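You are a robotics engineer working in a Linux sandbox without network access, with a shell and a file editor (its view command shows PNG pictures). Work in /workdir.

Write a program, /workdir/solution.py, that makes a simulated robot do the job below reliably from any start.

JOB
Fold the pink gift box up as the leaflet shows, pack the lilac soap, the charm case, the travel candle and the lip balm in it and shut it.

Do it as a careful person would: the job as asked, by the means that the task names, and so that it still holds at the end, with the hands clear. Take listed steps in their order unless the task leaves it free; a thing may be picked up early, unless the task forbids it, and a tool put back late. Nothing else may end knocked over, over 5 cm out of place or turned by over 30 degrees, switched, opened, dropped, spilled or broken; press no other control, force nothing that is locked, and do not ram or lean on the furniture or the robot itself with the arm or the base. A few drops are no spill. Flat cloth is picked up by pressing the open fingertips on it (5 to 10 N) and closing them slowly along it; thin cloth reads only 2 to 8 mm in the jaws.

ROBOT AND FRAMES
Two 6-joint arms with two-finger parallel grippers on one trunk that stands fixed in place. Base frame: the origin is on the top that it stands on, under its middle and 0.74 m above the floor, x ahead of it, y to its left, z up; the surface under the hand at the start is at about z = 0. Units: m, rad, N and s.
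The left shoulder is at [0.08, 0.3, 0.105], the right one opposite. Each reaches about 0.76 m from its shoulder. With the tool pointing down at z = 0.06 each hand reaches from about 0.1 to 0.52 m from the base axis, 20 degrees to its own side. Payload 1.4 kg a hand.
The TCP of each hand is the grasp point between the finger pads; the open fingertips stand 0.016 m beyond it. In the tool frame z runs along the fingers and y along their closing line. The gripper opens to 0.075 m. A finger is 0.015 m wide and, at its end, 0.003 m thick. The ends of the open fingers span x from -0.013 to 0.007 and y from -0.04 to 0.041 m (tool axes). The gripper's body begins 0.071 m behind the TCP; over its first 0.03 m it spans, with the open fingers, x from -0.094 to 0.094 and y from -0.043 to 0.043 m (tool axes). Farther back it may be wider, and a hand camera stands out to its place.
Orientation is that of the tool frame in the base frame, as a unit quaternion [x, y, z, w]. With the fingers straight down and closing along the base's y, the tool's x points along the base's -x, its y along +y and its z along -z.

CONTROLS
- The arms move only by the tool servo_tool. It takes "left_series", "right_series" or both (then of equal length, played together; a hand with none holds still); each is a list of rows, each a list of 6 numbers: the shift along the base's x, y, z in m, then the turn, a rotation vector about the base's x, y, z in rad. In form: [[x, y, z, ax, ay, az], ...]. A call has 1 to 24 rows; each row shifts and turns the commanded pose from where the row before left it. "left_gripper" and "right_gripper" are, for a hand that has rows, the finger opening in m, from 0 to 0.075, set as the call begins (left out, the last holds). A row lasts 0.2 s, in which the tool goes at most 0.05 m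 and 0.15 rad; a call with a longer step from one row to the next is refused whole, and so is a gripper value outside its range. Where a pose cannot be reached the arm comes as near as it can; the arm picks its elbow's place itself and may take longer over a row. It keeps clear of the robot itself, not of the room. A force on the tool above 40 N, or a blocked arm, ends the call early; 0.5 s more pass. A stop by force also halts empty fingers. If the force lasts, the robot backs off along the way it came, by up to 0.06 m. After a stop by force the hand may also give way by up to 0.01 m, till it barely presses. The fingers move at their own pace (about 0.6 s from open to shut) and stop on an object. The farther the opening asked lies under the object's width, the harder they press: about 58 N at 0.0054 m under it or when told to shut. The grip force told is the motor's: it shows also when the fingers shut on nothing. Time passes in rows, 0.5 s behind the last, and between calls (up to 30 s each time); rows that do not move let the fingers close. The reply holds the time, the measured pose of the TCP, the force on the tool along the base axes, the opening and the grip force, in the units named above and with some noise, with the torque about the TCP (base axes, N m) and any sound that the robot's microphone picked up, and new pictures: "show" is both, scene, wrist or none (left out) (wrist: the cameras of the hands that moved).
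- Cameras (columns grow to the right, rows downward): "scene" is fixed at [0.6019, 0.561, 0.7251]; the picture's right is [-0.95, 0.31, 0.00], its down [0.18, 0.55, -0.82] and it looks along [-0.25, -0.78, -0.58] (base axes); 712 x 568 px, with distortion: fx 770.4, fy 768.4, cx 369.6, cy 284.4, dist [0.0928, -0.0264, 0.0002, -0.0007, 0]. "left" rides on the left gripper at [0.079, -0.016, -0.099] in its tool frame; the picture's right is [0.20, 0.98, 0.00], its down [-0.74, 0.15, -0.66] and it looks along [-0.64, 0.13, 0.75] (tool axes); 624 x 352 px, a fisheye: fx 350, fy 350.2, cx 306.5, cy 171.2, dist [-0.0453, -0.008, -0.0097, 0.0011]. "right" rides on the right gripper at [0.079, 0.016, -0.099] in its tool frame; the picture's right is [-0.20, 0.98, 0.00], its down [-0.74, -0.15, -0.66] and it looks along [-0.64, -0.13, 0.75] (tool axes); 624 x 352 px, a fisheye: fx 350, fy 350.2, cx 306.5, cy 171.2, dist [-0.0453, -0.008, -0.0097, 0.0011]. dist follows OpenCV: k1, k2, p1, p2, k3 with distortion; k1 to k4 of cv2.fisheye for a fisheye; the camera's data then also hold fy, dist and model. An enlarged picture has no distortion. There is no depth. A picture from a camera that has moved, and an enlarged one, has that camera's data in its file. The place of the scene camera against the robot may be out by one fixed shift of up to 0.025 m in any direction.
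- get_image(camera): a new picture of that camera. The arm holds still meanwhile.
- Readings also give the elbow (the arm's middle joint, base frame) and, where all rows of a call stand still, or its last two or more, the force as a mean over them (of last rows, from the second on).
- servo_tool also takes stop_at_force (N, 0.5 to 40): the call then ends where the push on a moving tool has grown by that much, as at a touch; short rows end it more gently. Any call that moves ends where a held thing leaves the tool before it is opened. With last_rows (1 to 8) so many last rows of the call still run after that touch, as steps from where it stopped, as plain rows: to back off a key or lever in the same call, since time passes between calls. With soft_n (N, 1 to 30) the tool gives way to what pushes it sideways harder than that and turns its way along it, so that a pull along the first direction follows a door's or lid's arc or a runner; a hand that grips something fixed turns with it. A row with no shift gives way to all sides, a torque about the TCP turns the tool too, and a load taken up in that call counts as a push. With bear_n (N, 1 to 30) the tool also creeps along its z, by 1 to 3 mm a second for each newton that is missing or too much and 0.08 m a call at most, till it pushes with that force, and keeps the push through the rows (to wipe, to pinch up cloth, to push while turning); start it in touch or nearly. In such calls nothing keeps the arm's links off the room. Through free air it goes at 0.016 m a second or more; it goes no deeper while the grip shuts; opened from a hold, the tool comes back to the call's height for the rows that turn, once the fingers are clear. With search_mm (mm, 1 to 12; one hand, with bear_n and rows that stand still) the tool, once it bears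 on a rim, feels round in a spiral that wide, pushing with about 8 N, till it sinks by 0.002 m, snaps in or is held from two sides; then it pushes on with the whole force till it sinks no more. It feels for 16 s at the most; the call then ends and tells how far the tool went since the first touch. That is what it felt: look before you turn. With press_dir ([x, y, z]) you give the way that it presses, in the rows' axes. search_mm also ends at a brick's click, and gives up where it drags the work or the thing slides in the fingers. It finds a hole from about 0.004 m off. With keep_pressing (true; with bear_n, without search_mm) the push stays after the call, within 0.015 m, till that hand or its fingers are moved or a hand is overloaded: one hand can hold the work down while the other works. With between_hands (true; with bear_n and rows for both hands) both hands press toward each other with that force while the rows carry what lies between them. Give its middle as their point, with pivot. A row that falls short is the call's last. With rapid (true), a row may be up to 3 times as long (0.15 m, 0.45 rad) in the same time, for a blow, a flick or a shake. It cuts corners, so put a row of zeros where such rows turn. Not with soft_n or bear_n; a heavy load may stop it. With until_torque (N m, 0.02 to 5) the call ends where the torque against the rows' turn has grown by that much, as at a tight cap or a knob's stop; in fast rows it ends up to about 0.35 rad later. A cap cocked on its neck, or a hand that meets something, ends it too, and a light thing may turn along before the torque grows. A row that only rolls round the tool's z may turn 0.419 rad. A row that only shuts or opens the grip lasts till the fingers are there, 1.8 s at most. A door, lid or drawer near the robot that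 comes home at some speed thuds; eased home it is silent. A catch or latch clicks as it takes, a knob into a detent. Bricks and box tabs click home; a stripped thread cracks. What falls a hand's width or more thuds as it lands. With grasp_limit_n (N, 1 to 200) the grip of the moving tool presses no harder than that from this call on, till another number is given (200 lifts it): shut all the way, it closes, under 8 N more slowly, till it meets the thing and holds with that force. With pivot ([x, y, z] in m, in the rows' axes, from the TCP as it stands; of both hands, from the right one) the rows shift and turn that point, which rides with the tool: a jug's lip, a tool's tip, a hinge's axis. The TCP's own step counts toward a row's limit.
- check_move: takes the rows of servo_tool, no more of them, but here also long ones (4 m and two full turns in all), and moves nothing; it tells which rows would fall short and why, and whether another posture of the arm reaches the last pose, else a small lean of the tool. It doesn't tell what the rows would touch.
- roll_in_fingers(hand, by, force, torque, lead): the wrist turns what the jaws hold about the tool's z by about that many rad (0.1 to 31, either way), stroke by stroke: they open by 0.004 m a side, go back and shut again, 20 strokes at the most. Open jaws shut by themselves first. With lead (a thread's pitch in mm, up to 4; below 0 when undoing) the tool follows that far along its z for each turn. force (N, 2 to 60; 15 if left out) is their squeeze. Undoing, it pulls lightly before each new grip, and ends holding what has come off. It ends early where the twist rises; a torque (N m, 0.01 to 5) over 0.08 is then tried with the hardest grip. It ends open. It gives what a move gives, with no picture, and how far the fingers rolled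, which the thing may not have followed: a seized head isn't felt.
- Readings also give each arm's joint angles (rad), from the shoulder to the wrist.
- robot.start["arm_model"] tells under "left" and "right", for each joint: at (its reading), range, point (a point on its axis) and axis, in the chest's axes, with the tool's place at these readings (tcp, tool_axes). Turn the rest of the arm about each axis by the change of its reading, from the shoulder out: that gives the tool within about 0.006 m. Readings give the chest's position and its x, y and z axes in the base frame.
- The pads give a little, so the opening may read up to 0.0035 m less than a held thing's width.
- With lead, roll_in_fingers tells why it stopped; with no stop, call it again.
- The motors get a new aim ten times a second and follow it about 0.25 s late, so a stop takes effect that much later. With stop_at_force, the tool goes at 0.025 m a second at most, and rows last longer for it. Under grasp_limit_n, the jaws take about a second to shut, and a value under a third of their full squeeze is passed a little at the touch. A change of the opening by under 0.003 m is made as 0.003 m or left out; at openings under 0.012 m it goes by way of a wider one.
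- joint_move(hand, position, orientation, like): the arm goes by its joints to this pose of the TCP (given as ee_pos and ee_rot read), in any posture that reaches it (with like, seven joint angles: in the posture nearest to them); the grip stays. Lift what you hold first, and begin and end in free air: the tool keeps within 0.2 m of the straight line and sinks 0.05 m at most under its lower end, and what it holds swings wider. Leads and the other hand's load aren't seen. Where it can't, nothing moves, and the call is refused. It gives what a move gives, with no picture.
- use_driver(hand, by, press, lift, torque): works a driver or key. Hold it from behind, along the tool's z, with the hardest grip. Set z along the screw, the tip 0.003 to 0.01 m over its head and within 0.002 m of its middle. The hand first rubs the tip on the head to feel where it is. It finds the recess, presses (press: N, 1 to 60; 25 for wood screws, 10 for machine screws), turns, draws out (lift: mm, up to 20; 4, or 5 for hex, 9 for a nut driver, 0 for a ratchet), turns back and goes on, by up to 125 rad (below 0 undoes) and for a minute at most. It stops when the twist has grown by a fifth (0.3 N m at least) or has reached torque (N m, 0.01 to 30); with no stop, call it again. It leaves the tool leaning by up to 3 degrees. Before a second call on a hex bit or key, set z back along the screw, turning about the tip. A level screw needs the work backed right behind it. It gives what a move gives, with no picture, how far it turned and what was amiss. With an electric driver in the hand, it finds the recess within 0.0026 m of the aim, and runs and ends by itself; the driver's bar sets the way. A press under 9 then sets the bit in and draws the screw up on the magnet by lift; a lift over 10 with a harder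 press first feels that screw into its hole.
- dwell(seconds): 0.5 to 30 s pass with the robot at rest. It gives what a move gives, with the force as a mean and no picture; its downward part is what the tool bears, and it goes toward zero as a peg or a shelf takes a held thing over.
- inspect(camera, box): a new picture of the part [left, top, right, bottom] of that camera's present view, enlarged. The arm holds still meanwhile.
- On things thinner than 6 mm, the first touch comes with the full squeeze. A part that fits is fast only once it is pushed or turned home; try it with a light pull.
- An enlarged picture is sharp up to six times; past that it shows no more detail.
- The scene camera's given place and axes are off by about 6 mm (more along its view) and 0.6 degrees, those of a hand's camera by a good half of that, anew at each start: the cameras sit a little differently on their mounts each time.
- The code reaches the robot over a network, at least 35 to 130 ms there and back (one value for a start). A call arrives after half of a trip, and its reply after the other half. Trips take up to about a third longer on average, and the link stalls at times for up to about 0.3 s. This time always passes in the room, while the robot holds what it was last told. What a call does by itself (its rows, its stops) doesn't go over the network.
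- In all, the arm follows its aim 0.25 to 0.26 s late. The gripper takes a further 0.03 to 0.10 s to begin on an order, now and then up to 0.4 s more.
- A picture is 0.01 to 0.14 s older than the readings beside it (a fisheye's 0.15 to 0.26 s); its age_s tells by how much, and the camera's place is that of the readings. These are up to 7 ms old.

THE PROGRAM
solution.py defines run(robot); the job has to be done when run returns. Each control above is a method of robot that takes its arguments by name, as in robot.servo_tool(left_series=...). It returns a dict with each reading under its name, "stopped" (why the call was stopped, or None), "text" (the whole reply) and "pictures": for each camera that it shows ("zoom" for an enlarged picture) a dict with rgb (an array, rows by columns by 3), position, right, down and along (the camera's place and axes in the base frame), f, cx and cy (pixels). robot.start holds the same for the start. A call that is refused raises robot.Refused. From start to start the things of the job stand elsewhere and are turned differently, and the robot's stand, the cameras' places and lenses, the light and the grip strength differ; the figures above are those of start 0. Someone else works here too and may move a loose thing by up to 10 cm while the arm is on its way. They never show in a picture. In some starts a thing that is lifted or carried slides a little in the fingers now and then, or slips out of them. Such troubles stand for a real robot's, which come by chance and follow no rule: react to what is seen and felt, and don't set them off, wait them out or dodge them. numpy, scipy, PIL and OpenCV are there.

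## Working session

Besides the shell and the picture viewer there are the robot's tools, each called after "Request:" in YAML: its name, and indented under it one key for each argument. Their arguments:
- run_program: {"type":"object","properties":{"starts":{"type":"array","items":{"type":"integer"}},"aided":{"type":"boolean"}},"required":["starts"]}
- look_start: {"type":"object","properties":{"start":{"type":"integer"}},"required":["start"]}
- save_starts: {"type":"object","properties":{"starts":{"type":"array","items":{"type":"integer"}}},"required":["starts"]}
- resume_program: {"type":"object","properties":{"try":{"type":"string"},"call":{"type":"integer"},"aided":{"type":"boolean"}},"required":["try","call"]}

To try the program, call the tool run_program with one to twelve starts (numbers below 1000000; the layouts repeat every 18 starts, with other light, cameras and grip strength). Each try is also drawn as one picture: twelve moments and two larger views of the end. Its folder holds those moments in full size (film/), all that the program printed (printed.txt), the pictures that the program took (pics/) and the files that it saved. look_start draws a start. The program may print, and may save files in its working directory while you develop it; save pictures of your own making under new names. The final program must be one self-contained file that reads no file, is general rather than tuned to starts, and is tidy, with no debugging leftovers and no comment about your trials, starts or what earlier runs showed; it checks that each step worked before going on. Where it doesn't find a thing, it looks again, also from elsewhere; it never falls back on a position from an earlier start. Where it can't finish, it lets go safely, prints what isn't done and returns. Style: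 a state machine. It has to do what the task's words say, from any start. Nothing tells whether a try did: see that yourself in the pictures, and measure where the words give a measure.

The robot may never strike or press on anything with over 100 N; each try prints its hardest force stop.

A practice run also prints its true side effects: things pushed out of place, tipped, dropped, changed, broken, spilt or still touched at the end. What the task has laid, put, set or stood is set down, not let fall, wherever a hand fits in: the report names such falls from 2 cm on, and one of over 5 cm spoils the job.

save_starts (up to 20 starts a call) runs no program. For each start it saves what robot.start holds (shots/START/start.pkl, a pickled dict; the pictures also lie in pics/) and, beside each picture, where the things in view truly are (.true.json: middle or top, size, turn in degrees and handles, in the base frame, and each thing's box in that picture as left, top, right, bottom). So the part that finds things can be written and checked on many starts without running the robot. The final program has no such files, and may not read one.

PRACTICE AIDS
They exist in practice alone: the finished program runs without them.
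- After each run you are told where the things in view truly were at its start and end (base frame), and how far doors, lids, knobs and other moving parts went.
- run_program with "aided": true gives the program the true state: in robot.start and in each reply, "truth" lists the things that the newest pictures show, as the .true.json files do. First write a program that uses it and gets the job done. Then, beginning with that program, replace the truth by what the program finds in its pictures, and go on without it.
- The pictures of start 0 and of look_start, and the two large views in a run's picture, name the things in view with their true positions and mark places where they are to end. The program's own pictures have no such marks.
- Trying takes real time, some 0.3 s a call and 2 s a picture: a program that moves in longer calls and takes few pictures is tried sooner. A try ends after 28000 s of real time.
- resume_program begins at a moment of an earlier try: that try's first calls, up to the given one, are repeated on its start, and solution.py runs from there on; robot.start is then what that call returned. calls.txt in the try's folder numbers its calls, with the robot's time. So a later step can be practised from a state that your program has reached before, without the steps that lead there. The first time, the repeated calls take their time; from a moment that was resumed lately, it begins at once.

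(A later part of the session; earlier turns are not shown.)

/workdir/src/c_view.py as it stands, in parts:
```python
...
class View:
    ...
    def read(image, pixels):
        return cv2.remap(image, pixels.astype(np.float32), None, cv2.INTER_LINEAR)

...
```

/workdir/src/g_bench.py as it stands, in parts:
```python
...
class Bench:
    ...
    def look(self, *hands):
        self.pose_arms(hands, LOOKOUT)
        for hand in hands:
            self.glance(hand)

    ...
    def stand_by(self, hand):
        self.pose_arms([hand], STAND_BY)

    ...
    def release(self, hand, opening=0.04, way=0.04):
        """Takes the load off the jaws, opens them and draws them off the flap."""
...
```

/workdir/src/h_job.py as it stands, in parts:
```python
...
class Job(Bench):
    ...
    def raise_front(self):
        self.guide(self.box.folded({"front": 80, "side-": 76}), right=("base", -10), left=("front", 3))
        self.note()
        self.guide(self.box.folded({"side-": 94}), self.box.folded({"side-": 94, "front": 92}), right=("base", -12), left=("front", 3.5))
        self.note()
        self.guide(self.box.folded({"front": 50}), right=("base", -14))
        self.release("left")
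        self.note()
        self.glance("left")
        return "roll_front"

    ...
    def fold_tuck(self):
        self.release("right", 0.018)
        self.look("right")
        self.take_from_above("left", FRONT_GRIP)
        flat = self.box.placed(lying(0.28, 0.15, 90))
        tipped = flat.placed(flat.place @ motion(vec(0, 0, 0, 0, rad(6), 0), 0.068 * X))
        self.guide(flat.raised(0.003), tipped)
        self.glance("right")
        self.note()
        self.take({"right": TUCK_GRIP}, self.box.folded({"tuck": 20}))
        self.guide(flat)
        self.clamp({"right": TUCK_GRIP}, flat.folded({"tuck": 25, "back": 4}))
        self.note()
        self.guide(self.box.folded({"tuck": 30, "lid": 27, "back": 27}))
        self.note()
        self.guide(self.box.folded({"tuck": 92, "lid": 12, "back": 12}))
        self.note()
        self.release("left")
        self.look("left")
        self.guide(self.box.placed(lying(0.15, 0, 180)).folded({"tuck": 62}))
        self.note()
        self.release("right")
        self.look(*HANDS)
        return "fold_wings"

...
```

```bash
cd /workdir && python3 - <<'E'
s=open('src/h_job.py').read()
s=s.replace('''        self.release("left")
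        self.look("left")
''','''        self.release("left")
        self.stand_by("left")
''').replace('{"tuck": 30, "lid": 27, "back": 27}','{"tuck": 30, "lid": 44, "back": 14}').replace('{"tuck": 92, "lid": 12, "back": 12}','{"tuck": 92, "lid": 26, "back": 4}')
open('src/h_job.py','w').write(s)
E
./mkdev from=046:fold_tuck && python3 dry.py
```

```text
resume 046_start15 call 150
== fold_tuck call 151 t 0 (266,44,2) h71 fr=89 to=78 in=101 s+88 fe+90 be+83 s-90 fe-90 be-84
   warn ['look', 'pose_arms'] {('body', 'body'): 0.024}
   warn ['guide'] {('tight', 'right'): array([ 1.03,  0.6 ,  1.27,  1.54, -0.56,  0.96])}
== fold_wings call 176 t 44 (266,44,2) h71 fr=89 to=78 in=101 s+88 fe+90 be+83 s-90 fe-90 be-84
   warn ['guide'] {('tight', 'right'): array([ 1.03,  0.68,  1.37,  1.54, -0.86,  1.33])}
== crease_wings call 197 t 93 (266,44,2) h71 fr=89 to=78 in=101 s+88 fe+90 be+83 s-90 fe-90 be-84
== pack call 217 t 137 (266,44,2) h71 fr=89 to=78 in=101 s+88 fe+90 be+83 s-90 fe-90 be-84
== END done call 217 t 137 (266,44,2) h71 fr=89 to=78 in=101 s+88 fe+90 be+83 s-90 fe-90 be-84
```

Request:
resume_program:
  try: "046_start15"
  call: 150
  aided: true

```text
start 15: the program ran to its end; ended at 298 s after 21 calls; force stops 0; side effects: pamper box front is still touched; pamper box inner is still touched; pamper box flap is still touched; picture: runs/051_start15/film.png
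truly, at the start (base frame, m): pink gift box middle [0.198, 0.074, 0.002], turned 91.0 degrees; lilac soap middle [0.235, -0.197, 0.013], turned -100.0 degrees; pink gift box inside top [0.197, 0.074, 0.003], turned 91.0 degrees; charm case middle [0.198, -0.108, 0.015], turned -169.0 degrees; travel candle middle [0.369, 0.265, 0.014], turned 104.0 degrees; lip balm middle [0.21, 0.448, 0.012], turned -155.0 degrees; pink gift box right front ear middle [0.286, 0.189, 0.002], turned to -0.0 degrees (shut 90.0, open 0.0); pink gift box inner wall middle [0.336, 0.078, 0.002], turned to 0.0 degrees (shut 90.0, open 0.0); pink gift box right side middle [0.196, 0.187, 0.002], turned to 0.0 degrees (shut 90.0, open 0.0); pink gift box wall top middle [0.311, 0.077, 0.002], turned to -0.0 degrees (shut 90.0, open 0.0); pink gift box front wall middle [0.287, 0.076, 0.002], turned to -0.0 degrees (shut 90.0, open 0.0); pink gift box left front ear middle [0.291, -0.036, 0.002], turned to -0.0 degrees (shut 90.0, open 0.0); pink gift box right back ear middle [0.108, 0.185, 0.002], turned to 0.0 degrees (shut 90.0, open 0.0); pink gift box left side middle [0.201, -0.039, 0.002], turned to 0.0 degrees (shut 90.0, open 0.0); pink gift box back wall middle [0.11, 0.072, 0.002], turned to -0.0 degrees (shut 90.0, open 0.0); pink gift box left back ear middle [0.113, -0.041, 0.002], turned to 0.0 degrees (shut 90.0, open 0.0)
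truly, at the end (base frame, m): pink gift box middle [0.279, 0.154, 0.002], turned 179.0 degrees; lilac soap middle [0.245, -0.428, 0.013], turned -126.0 degrees; pink gift box inside top [0.279, 0.152, 0.003], turned 179.0 degrees; charm case middle [0.271, -0.25, 0.015], turned 174.0 degrees; travel candle middle [0.306, 0.473, 0.014], turned 128.0 degrees; pink gift box inner wall middle [0.28, 0.214, 0.025], turned to 101.6 degrees (shut 90.0, open 0.0); pink gift box front wall middle [0.28, 0.22, 0.023], turned to 90.3 degrees (shut 90.0, open 0.0); pink gift box wall top middle [0.28, 0.216, 0.045], turned to 78.9 degrees (shut 90.0, open 0.0); pink gift box lid flap middle [0.277, -0.032, 0.125], turned to 36.4 degrees (shut 90.0, open 0.0); pink gift box right front ear middle [0.215, 0.218, 0.024], turned to 89.8 degrees (shut 90.0, open 0.0); pink gift box left front ear middle [0.345, 0.216, 0.024], turned to 89.8 degrees (shut 90.0, open 0.0); pink gift box lid middle [0.277, 0.007, 0.059], turned to 39.6 degrees (shut 90.0, open 0.0); pink gift box right side middle [0.187, 0.155, 0.023], turned to 88.6 degrees (shut 90.0, open 0.0); pink gift box left side middle [0.371, 0.153, 0.023], turned to 88.7 degrees (shut 90.0, open 0.0); pink gift box left lid wing middle [0.38, 0.004, 0.061], turned to 0.4 degrees (shut 90.0, open 0.0); pink gift box right lid wing middle [0.174, 0.006, 0.061], turned to 0.2 degrees (shut 90.0, open 0.0)
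truly, parts that move: pink gift box right front ear turns from 90 (shut) to 0 (open) degrees: -0 at the start, -0 to 89.8 on the way, 89.8 at the end; pink gift box inner wall turns from 90 (shut) to 0 (open) degrees: 0 at the start, 0 to 101.8 on the way, 101.6 at the end; pink gift box right side turns from 90 (shut) to 0 (open) degrees: 0 at the start, 0 to 88.6 on the way, 88.6 at the end; pink gift box wall top turns from 90 (shut) to 0 (open) degrees: -0 at the start, -0 to 78.9 on the way, 78.9 at the end; pink gift box front wall turns from 90 (shut) to 0 (open) degrees: -0 at the start, -0 to 90.3 on the way, 90.3 at the end; pink gift box left front ear turns from 90 (shut) to 0 (open) degrees: -0 at the start, -0 to 89.8 on the way, 89.8 at the end; pink gift box right back ear turns from 90 (shut) to 0 (open) degrees: 0 at the start, 0 to 83.1 on the way, 83 at the end; pink gift box left side turns from 90 (shut) to 0 (open) degrees: 0 at the start, 0 to 89.5 on the way, 88.7 at the end
```

```bash
cd /workdir && ./out 170
```

```text
== fold_tuck call 151 t 270 (266,44,2) h71 fr=89 to=78 in=101 s+88 fe+90 be+83 s-90 fe-90 be-84
   162  (283,146,9) h90 nose-6 roll-0 fr=90 to=79 in=102 s+88 fe+90 be+83 s-89 fe-90 be-84 | w 8.7 75.0 F [0, -1, 0] [2, 0, 0]
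   168  (280,152,2) h90 li=5 tu=23 be+83 be-84 | w 8.4 2.1 F [0, 2, 2] [0, -4, 1]
   169  (279,154,2) h89 ba=12 li=40 tu=36 be+83 be-84 | w 8.4 2.1 F [-1, 2, 2] [0, -4, -1]
^
  File "solution.py", line 911, in fold_tuck
    self.guide(self.box.folded({"tuck": 92, "lid": 26, "back": 4}))
    ~~~~~~~~~~^^^^^^^^^^^^^^^^^^^^^^^^^^^^^^^^^^^^^^^^^^^^^^^^^^^^^
  File "solution.py", line 720, in guide
    self.arms.play({hand: [self.arms.solve(hand, on(box, grip),
                           ~~~~~~~~~~~~~~~^^^^^^^^^^^^^^^^^^^^^
                                           loads[hand][1] * box.frames[loads[hand][0]][:3, 2])
                                           ^^^^^^^^^^^^^^^^^^^^^^^^^^^^^^^^^^^^^^^^^^^^^^^^^^^
  File "solution.py", line 517, in solve
    raise Trouble(f"the {hand} hand cannot reach its goal")
<run_path>.Trouble: the right hand cannot reach its goal

== END fold_tuck call 169 t 298 (279,154,2) h89 ba=12 li=40 tu=36 be+83 be-84
```

```bash
cd /workdir && ls && wc -l src/*.py
```

```text
__pycache__
dev.py
dry.py
exp
guard.py
kin0.py
lg.py
mk
mkdev
old
out
pics
plan.py
runs
shots
show.py
solution.py
src
start0
tab.py
tmp
util.py
  140 src/a_geom.py
  135 src/b_box.py
  109 src/c_view.py
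   97 src/d_track.py
  113 src/f_arms.py
  141 src/g_bench.py
  232 src/h_job.py
  121 src/x_base.py
   30 src/y_truth.py
   69 src/z_dev.py
 1187 total
```

```bash
cd /workdir && cat src/a_geom.py src/b_box.py
```

```text
"""Folds the pink gift box, packs the four gifts into it and shuts it."""
import cv2
import numpy as np
from scipy.spatial.transform import Rotation

# ---------------------------------------------------------------- geometry
# Poses are 4 x 4 matrices. Angles are in degrees, except for the arms' joints.

rad, deg, norm, invert = np.radians, np.degrees, np.linalg.norm, np.linalg.inv
X, Y, Z = np.eye(3)
ORIGIN = np.zeros(3)


class Trouble(Exception):
    """A step did not go as intended."""


def vec(*values):
    return np.array(values, float)


def unit(v):
    return v / norm(v)


def wrap(angle):
    return (angle + 180.0) % 360.0 - 180.0


def bearing(v):
    return deg(np.arctan2(v[1], v[0]))


def turn(vector):
    return cv2.Rodrigues(np.asarray(vector, float))[0]


def about(axis, angle):
    return turn(axis * rad(angle))


def pose(position, axes=np.eye(3)):
    matrix = np.eye(4)
    matrix[:3, :3], matrix[:3, 3] = axes, position
    return matrix


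def apply(matrix, points):
    return points @ matrix[:3, :3].T + matrix[:3, 3]


def motion(six, centre):
    """The pose change for a shift and a rotation vector about a centre."""
    axes = turn(six[3:])
    return pose(centre - axes @ centre + six[:3], axes)


def twists(axes, centre):
    """Shifts along three axes and turns about them at a centre, as columns about the origin."""
    return np.block([[axes, np.cross(centre, axes.T).T], [np.zeros((3, 3)), axes]])


def difference(a, b):
    """The shift and rotation vector that lead from pose a to pose b."""
    return np.r_[b[:3, 3] - a[:3, 3], Rotation.from_matrix(b[:3, :3] @ a[:3, :3].T).as_rotvec()]


def blend(a, b, share):
    return motion(share * difference(a, b), a[:3, 3]) @ a


def shares(amount):
    """Even fractions up to 1, as many as the amount rounded up."""
    count = max(1, int(np.ceil(amount)))
    return np.arange(1, count + 1) / count


def tool_axes(along, camera_side, lean=0.0):
    """Fingers along one direction, the camera toward another, the hand leaning toward it."""
    z = unit(along)
    x = unit(camera_side - z * (z @ camera_side))
    return np.stack([x, np.cross(z, x), z], 1) @ about(Y, -lean)


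# ---------------------------------------------------------------- arm model

HANDS = {"left": 1, "right": -1}
OTHER = {"left": "right", "right": "left"}
JOINT_LOW = vec(-2.58, -1.536, 0.035, -1.536, -1.536, -2.059)
JOINT_HIGH = vec(2.58, 2.059, 3.054, 1.536, 1.536, 2.059)
JOINT_STIFFNESS = vec(80, 80, 80, 10, 10, 10)
FLANGE = np.array([[0, 0, 1], [0, 1, 0], [-1, 0, 0.0]])
HAND_CAMERA = vec(0.079, 0, -0.099)
TIP = 0.016
OPEN = 0.075


def shoulder(hand):
    return vec(0.06, 0.3 * HANDS[hand], 0.105)


def forward(hand, q):
    """The tool's pose for six joint angles, and the joints' twists about the origin."""
    links = [(Z, (0.02, 0, 0)), (Y, (0, 0, 0.264)), (Y, (0.245, 0, 0.06)),
             (Y, (0.074, 0, 0)), (Z, (0, 0, 0)), (X, (0.1663, 0, -0.044))]
    point, axes, joints = shoulder(hand), np.eye(3), []
    for (axis, link), angle in zip(links, q - vec(0, 0, np.pi / 2, 0, 0, 0)):
        joints.append((point, axes @ axis))
        axes = axes @ turn(axis * angle)
        point = point + axes @ link
    points, spins = (np.array(a) for a in zip(*joints))
    return pose(point, axes @ FLANGE), np.hstack([np.cross(points, spins), spins]).T


def inverse(hand, tool):
    """Joint angles for a tool pose; beyond the arm's length the elbow comes out straight."""
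    wrist = apply(tool, vec(-0.044, 0, -0.1663)) - shoulder(hand)
    swing = np.arctan2(wrist[1], wrist[0])
    m = turn(-swing * Z) @ tool[:3, :3] @ FLANGE.T
    pitch = (np.arctan2(-m[2, 0], m[0, 0]) + 1.5) % (2 * np.pi) - 1.5
    r = np.hypot(wrist[0], wrist[1]) - 0.02 - 0.074 * np.cos(pitch)
    z = wrist[2] + 0.074 * np.sin(pitch)
    upper, fore = 0.264, np.hypot(0.245, 0.06)
    bend = np.arccos(np.clip((r * r + z * z - upper**2 - fore**2) / (2 * upper * fore), -1, 1))
    lift = np.arctan2(r, z) - np.arctan2(fore * np.sin(bend), upper + fore * np.cos(bend))
    elbow = bend + np.arctan2(0.06, 0.245)
    return vec(swing, lift, elbow, pitch - lift - elbow + np.pi / 2,
               np.arcsin(np.clip(m[1, 0], -1, 1)), np.arctan2(-m[1, 2], m[1, 1]))


def slack(q):
    """How far the joints are from their ends and from a straight elbow."""
    return min(np.min(q - JOINT_LOW), np.min(JOINT_HIGH - q), q[2] - 0.5)


def fingertip(point, axes, offset=0.0):
    """The tool pose that has a fingertip, so far along the closing line, at a point."""
    return pose(point - axes @ vec(0, offset, TIP), axes)


# ---------------------------------------------------------------- box model
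# Box frame: origin in the middle of the base, x toward the front wall, z up.
# "+" and "-" name the panels on its +y and -y side. Outlines are in mm, flat.

CARD = 0.003
TAG = {1: "+", -1: "-"}


class Panel:
    """A convex piece of card that hinges on its parent; `cuts` are its free edges."""

    def __init__(self, parent, hinge, outward, outline, cuts):
        self.parent = parent
        self.hinge = vec(*hinge, 0) / 1000
        self.outward = vec(*outward, 0)
        self.axis = np.cross(self.outward, Z)
        self.outline = np.array([(u, v, 0) for u, v in outline]) / 1000
        steps = np.roll(self.outline, -1, 0) - self.outline
        self.normals = np.cross(steps, Z) / norm(steps, axis=1)[:, None]
        self.normals *= np.sign(self.normals[0] @ (self.outline[0] - self.outline.mean(0)))
        self.bounds = np.sum(self.outline * self.normals, 1)
        self.rim = np.reshape([(self.outline[i] + steps[i] * share, self.normals[i])
                               for i in cuts for share in shares(norm(steps[i]) / 0.005)[:-1]],
                              (-1, 2, 3))


def across(near, far, near_half, far_half):
    return [(near, -near_half), (near, near_half), (far, far_half), (far, -far_half)]


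def make_panels():
    panels = {
        "base": Panel(None, (0, 0), (1, 0), across(-66.6, 66.7, 91.5, 91.5), []),
        "front": Panel("base", (66.7, 0), (1, 0), across(66.7, 109.7, 92, 92), [1, 3]),
        "top": Panel("front", (109.7, 0), (1, 0), across(109.7, 116.4, 88, 88), []),
        "inner": Panel("top", (116.4, 0), (1, 0), across(116.4, 156.6, 88.4, 85.4), [1, 2, 3]),
        "back": Panel("base", (-66.6, 0), (-1, 0), across(-66.6, -109.3, 91, 91), [1, 3]),
        "lid": Panel("back", (-109.3, 0), (-1, 0), across(-109.3, -232.3, 87, 87), []),
        "tuck": Panel("lid", (-232.3, 0), (-1, 0), across(-232.3, -267, 82, 70), [1, 2, 3]),
    }
    for s, tag in TAG.items():
        shapes = {
            "side": ("base", (0, 91.5), (0, 1),
                     [(-63.2, 91.5), (63.2, 91.5), (63.2, 134.7), (-63.2, 134.7)], [2]),
            "front ear": ("side" + tag, (63.2, 113.8), (1, 0),
                          [(63.2, 132.7), (63.2, 94.4), (117.8, 94.4), (117.8, 123), (98, 132.7)],
                          [1, 2, 3, 4]),
            "back ear": ("side" + tag, (-63.2, 113.8), (-1, 0),
                         [(-63.2, 132.7), (-63.2, 94), (-112, 94), (-112, 123), (-95, 132.7)],
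                         [1, 2, 3, 4]),
            "wing": ("lid", (-171.4, 86.7), (0, 1),
                     [(-227, 87), (-115, 87), (-119, 96), (-129, 106), (-141, 115),
                      (-155, 121.2), (-213, 121.2)], [1, 2, 3, 4, 5, 6]),
        }
        for name, (parent, hinge, outward, outline, cuts) in shapes.items():
            panels[name + tag] = Panel(parent, (hinge[0], s * hinge[1]),
                                       (outward[0], s * outward[1]),
                                       [(u, s * v) for u, v in outline], cuts)
    return panels


def hangs_on(name, crease):
    return name is not None and (name == crease or hangs_on(PANELS[name].parent, crease))


PANELS = make_panels()
CREASES = list(PANELS)[1:]
RIM_HANGS = np.array([[hangs_on(name, crease) for crease in CREASES]
                      for name, panel in PANELS.items() for _ in panel.rim])


def lying(x, y, heading):
    return pose((x, y, CARD / 2), about(Z, heading))


class Box:
    """The pose of the box, the angle of each crease, and the frames of its panels."""

    def __init__(self, place, angles=()):
        self.place, self.centre, self.heading = place, place[:3, 3], bearing(place[:, 0])
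        self.angles = {**dict.fromkeys(CREASES, 0.0), **dict(angles)}
        self.frames = {"base": place}
        for name in CREASES:
            panel = PANELS[name]
            fold = motion(np.r_[ORIGIN, panel.axis * rad(self.angles[name])], panel.hinge)
            self.frames[name] = self.frames[panel.parent] @ fold

    def folded(self, angles):
        return Box(self.place, {**self.angles, **angles})

    def placed(self, place):
        return Box(place, self.angles)

    def raised(self, height):
        return self.placed(pose(height * Z) @ self.place)

    def stages(self, goal):
        """Small steps from this state to another."""
        change = {name: goal.angles[name] - self.angles[name] for name in CREASES}
        step = difference(self.place, goal.place)
        amount = max(norm(step[:3]) / 0.04, norm(step[3:]) / 0.14,
                     max(abs(a) for a in change.values()) / 8)
        return [Box(blend(self.place, goal.place, share),
                    {name: self.angles[name] + share * change[name] for name in CREASES})
                for share in shares(amount)]

    def hinge(self, name):
        """A point on a crease, and its direction."""
        frame, panel = self.frames[name], PANELS[name]
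        return apply(frame, panel.hinge), frame[:3, :3] @ panel.axis

    def corners(self):
        return np.concatenate([apply(self.frames[n], p.outline) for n, p in PANELS.items()])

    def rim(self):
        """Points on all cut edges, with the outward direction and the panel's normal at each."""
        parts = []
        for name, frame in self.frames.items():
            points, outward = np.moveaxis(PANELS[name].rim @ frame[:3, :3].T, 1, 0)
            parts.append([points + frame[:3, 3], outward, np.zeros_like(points) + frame[:3, 2]])
        return np.concatenate(parts, 1)

    def hides(self, eye, points):
        """Which of the points lie behind some panel as seen from the eye."""
        hidden = np.zeros(len(points), bool)
        for name, frame in self.frames.items():
            panel, back = PANELS[name], invert(frame)
            start, ends = apply(back, eye), apply(back, points)
            crossing = ends[:, 2] * np.sign(start[2]) < -CARD / 4
            share = start[2] / np.where(crossing, start[2] - ends[:, 2], 1.0)
            hits = start + share[:, None] * (ends - start)
            hidden |= crossing & ((hits @ panel.normals.T - panel.bounds).max(1) < CARD / 2)
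        return hidden
```

```bash
cd /workdir && cat src/f_arms.py src/g_bench.py
```

```text
# ---------------------------------------------------------------- arm motion

HAND_HULL = np.array([(0, -0.04, TIP), (0, 0.04, TIP), (-0.095, -0.05, -0.055),
                      (-0.095, 0.05, -0.055), (0.01, -0.06, -0.06), (0.01, 0.06, -0.06),
                      (0.1, 0, -0.08)])


class Arms:
    """Moves the arms along paths of joint readings, made from true poses."""

    def __init__(self, robot, tracker):
        self.robot, self.tracker = robot, tracker
        self.reply = robot.dwell(seconds=0.5)
        self.aim = {hand: self.joints(hand) for hand in HANDS}

    def joints(self, hand):
        axes = Rotation.from_quat(self.reply[hand + "_ee_rot"]).as_matrix()
        return inverse(hand, pose(self.reply[hand + "_ee_pos"], axes))

    def tool(self, hand):
        return self.tracker.tool(hand, self.joints(hand))

    def width(self, hand):
        return self.reply[hand + "_grip_width"]

    def ease(self, hand, *tools):
        """The least slack of the joints over these poses; below 0, one is out of reach."""
        return min(slack(self.tracker.joints(hand, tool)) for tool in tools)

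    def solve(self, hand, tool, force=ORIGIN, torque=ORIGIN):
        """Joint aims for a pose, set beyond it so that the soft joints push with a force."""
        q = self.tracker.joints(hand, tool)
        wrench = np.r_[force, np.cross(apply(tool, TIP * Z), force) + torque]
        q = q + wrench @ forward(hand, q)[1] / JOINT_STIFFNESS
        if slack(q) < -0.03:
            raise Trouble(f"the {hand} hand cannot reach its goal")
        return np.clip(q, JOINT_LOW, JOINT_HIGH)

    def play(self, paths, grips=None, pace=0.03, rest=0, **options):
        """Runs paths of joint aims, the hands in step, at `pace` metres a row at most."""
        count = max(len(path) for path in paths.values())
        rows = {hand: [] for hand in paths}
        for i in range(count):
            legs = {hand: (self.aim[hand], path[min(i, len(path) - 1)])
                    for hand, path in paths.items()}
            amount = max(self.rows_needed(hand, *leg, pace) for hand, leg in legs.items())
            for hand, (start, end) in legs.items():
                rows[hand] += self.steps(hand, start, end, amount).tolist()
                self.aim[hand] = end
        orders = {hand + "_gripper": float(width) for hand, width in (grips or {}).items()}
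        rows = {hand + "_series": part + [[0.0] * 6] * rest for hand, part in rows.items()}
        for i in range(0, max(len(part) for part in rows.values()), 24):
            self.reply = self.robot.servo_tool(
                **{key: part[i:i + 24] for key, part in rows.items()}, **orders, **options)
            orders = {}
            if self.reply["stopped"] or "out of reach" in self.reply["text"]:
                paths = {**{hand: [q] for hand, q in self.aim.items()}, **paths}
                self.aim = {hand: self.joints(hand) for hand in HANDS}
                reason = self.reply["stopped"] or "an arm fell short of its path"
                if "left the tool" not in reason or count > 1:
                    raise Trouble(reason)
                return self.play(paths, grips, pace, rest)

    @staticmethod
    def steps(hand, start, end, amount):
        tools = [forward(hand, start + share * (end - start))[0] for share in (0, *shares(amount))]
        return np.array([difference(a, b) for a, b in zip(tools, tools[1:])])

    def rows_needed(self, hand, start, end, pace):
        steps = self.steps(hand, start, end, np.abs(end - start).sum() / 0.15)
        return len(steps) * max(norm(steps[:, :3], axis=1).max() / pace,
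                                norm(steps[:, 3:], axis=1).max() / 0.147)

    def line(self, hand, tool, force=ORIGIN):
        """Joint aims along the straight way from where the tool is to a pose."""
        start = self.tool(hand)
        step = difference(start, tool)
        return [self.solve(hand, blend(start, tool, share), force * (share == 1))
                for share in shares(max(norm(step[:3]) / 0.055, norm(step[3:]) / 0.28))]

    def move(self, hand, tool, grip=None, force=ORIGIN, **options):
        self.play({hand: self.line(hand, tool, force)},
                  None if grip is None else {hand: grip}, **options)

    def grip(self, grips):
        self.play({hand: [self.aim[hand]] for hand in grips}, grips)

    def settle(self, goals):
        """Makes up for the joints' friction, so that the tools come to rest at their goals."""
        for _ in range(2):
            if all(norm(difference(self.tool(hand), tool)[:3]) < 0.002
                   for hand, tool in goals.items()):
                return
            aims = {hand: self.aim[hand] + np.clip(self.solve(hand, tool) - self.joints(hand),
                                                   -0.03, 0.03) for hand, tool in goals.items()}
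            self.play({hand: [np.clip(q, JOINT_LOW, JOINT_HIGH)] for hand, q in aims.items()})

    def route(self, hand, end, height):
        """Joint aims up, across and down to a posture, the hand keeping above a height."""
        start, path = self.joints(hand), []
        for share in (0, *shares(np.abs(end - start).max() / 0.42)):
            tool = self.tracker.tool(hand, start + share * (end - start))
            lack = max(0.0, height - apply(tool, HAND_HULL)[:, 2].min())
            if share or lack:
                q = self.tracker.joints(hand, pose(lack * Z) @ tool)
                path.append(np.clip(q, JOINT_LOW, JOINT_HIGH))
        return path + [end] * bool(lack)

    def travel(self, goals, grips=None, height=0.08, rest=0):
        self.play({hand: self.route(hand, self.solve(hand, tool), height)
                   for hand, tool in goals.items()}, grips, 0.048, rest)


# ---------------------------------------------------------------- handling the box

LOOKOUT = vec(-0.2, -0.03, 1.85, 1.15, -1.03, -1.7)
STAND_BY = vec(-0.05, 0.1, 1.65, 1.2, 0, 0)


def mirrored(hand, posture):
    return posture * vec(HANDS[hand], 1, 1, 1, HANDS[hand], HANDS[hand])


def edge_grip(name, radius, camera_side, offset, lean):
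    """A grip across a flap's free edge: the flap, and the tool's pose on the flat blank."""
    panel = PANELS[name]
    return name, pose(panel.hinge + radius * panel.outward + offset * camera_side,
                      tool_axes(-panel.outward, camera_side, lean))


def on(box, grip):
    return box.frames[grip[0]] @ grip[1]


class Bench:
    """Looking at the box, holding it down, gripping its flaps and moving them."""

    def __init__(self, robot):
        self.robot, self.tracker = robot, Tracker()
        self.arms = Arms(robot, self.tracker)
        self.grips, self.balance = {}, {}

    @property
    def box(self):
        return self.tracker.box

    def picture(self, camera):
        joints = self.arms.joints(camera) if camera in HANDS else None
        view = View(camera, self.robot.get_image(camera=camera)["pictures"][camera], joints,
                    self.balance.get(camera))
        self.balance[camera] = view.balance
        self.tracker.correct(view)
        return view

    def glance(self, hand):
        return self.tracker.fit(self.picture(hand))

    def pose_arms(self, hands, posture):
        self.arms.play({hand: self.arms.route(hand, mirrored(hand, posture), self.clearance())
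                        for hand in hands}, dict.fromkeys(hands, OPEN), 0.048, rest=1)

    def look(self, *hands):
        self.pose_arms(hands, LOOKOUT)
        for hand in hands:
            self.glance(hand)

    def clearance(self):
        return max(0.06, self.box.corners()[:, 2].max() + 0.025)

    def stand_by(self, hand):
        self.pose_arms([hand], STAND_BY)

    def pressing(self, hand, point, tilt=12):
        along = about(X, -tilt * HANDS[hand]) @ -Z
        return fingertip(point * (1, 1, 0) + CARD * Z, tool_axes(along, about(Z, -15 * HANDS[hand]) @ -X, 10))

    def press(self, spots, force=6.0, tilt=12):
        """Sets the shut fingers on points of flat card and keeps them pressing."""
        tools = {hand: self.pressing(hand, point, tilt) for hand, point in spots.items()}
        self.arms.travel({hand: pose(0.02 * Z) @ tool for hand, tool in tools.items()},
                         dict.fromkeys(tools, 0), self.clearance())
        self.arms.play({hand: [self.arms.solve(hand, tool), self.arms.solve(hand, tool, -force * Z)]
                        for hand, tool in tools.items()}, pace=0.015)

    def rise(self, *hands, height=0.05, grip=None):
        """Takes the load off the hands and lifts them straight up."""
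        self.arms.play({hand: [self.arms.joints(hand)]
                        + self.arms.line(hand, pose(height * Z) @ self.arms.tool(hand))
                        for hand in hands}, grip and dict.fromkeys(hands, grip))

    def drag(self, spots, place, force=6.0):
        """Slides the blank to a place under fingertips that press on it."""
        self.press(spots, force)
        stages, paths = self.box.stages(self.box.placed(place)), {}
        for hand, spot in spots.items():
            points = [spot] + [apply(box.place @ invert(self.box.place), spot) for box in stages]
            paths[hand] = [self.arms.solve(hand, self.pressing(hand, end),
                                           force * (0.55 * (end - start) / (norm(end - start) + 1e-3) - Z))
                           for start, end in zip(points, points[1:])]
        self.arms.play(paths, pace=0.02)
        self.rise(*spots, height=0.03)
        self.tracker.expect(stages[-1], 0.02)

    def take(self, grips, shape, opening=0.044, run_in=0.04, sink=0.0):
        """Slides open jaws over the edges of low flaps, as they lie in `shape`."""
        tools = {hand: pose(-sink * Z) @ on(shape, grip) for hand, grip in grips.items()}
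        ready = {hand: pose(run_in * shape.place[:3, :3] @ PANELS[grips[hand][0]].outward) @ tool
                 for hand, tool in tools.items()}
        self.arms.travel(ready, dict.fromkeys(grips, opening), self.clearance())
        self.arms.settle(ready)
        self.arms.play({hand: self.arms.line(hand, tool) for hand, tool in tools.items()},
                       pace=0.02)

    def take_from_above(self, hand, grip, opening=0.04):
        """Grips an upright flap."""
        tool = on(self.box, grip)
        self.arms.travel({hand: tool @ pose(-0.05 * Z)}, {hand: opening}, self.clearance())
        self.arms.move(hand, tool, pace=0.02)
        self.clamp({hand: grip}, self.box)

    def clamp(self, grips, shape):
        """Shuts the jaws on flaps, and checks that there is card between them."""
        self.arms.play({hand: [self.arms.solve(hand, on(shape, grip))]
                        for hand, grip in grips.items()}, dict.fromkeys(grips, 0), rest=2)
        self.grips.update(grips)
        self.tracker.expect(shape)
        self.check_grips()

    def check_grips(self):
        for hand, (name, _) in self.grips.items():
            if self.arms.width(hand) < 0.001:
                raise Trouble(f"the {hand} hand does not hold the {name} panel")

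    def guide(self, *goals, pace=0.03, **loads):
        """Takes the box through these states by the flaps that the hands hold."""
        stages = [box for start, goal in zip((self.box, *goals), goals)
                  for box in start.stages(goal)]
        loads = {**dict.fromkeys(HANDS, ("base", 0)), **loads}
        self.arms.play({hand: [self.arms.solve(hand, on(box, grip),
                                               loads[hand][1] * box.frames[loads[hand][0]][:3, 2])
                               for box in stages]
                        for hand, grip in self.grips.items()}, pace=pace)
        self.tracker.expect(goals[-1])
        self.check_grips()

    def release(self, hand, opening=0.04, way=0.04):
        """Takes the load off the jaws, opens them and draws them off the flap."""
        name, _ = self.grips.pop(hand)
        self.arms.play({hand: [self.arms.joints(hand)]})
        self.arms.grip({hand: opening})
        self.arms.move(hand, self.arms.tool(hand) @ pose(-way * Z))
        self.tracker.expect(self.box, loose=[name])
```

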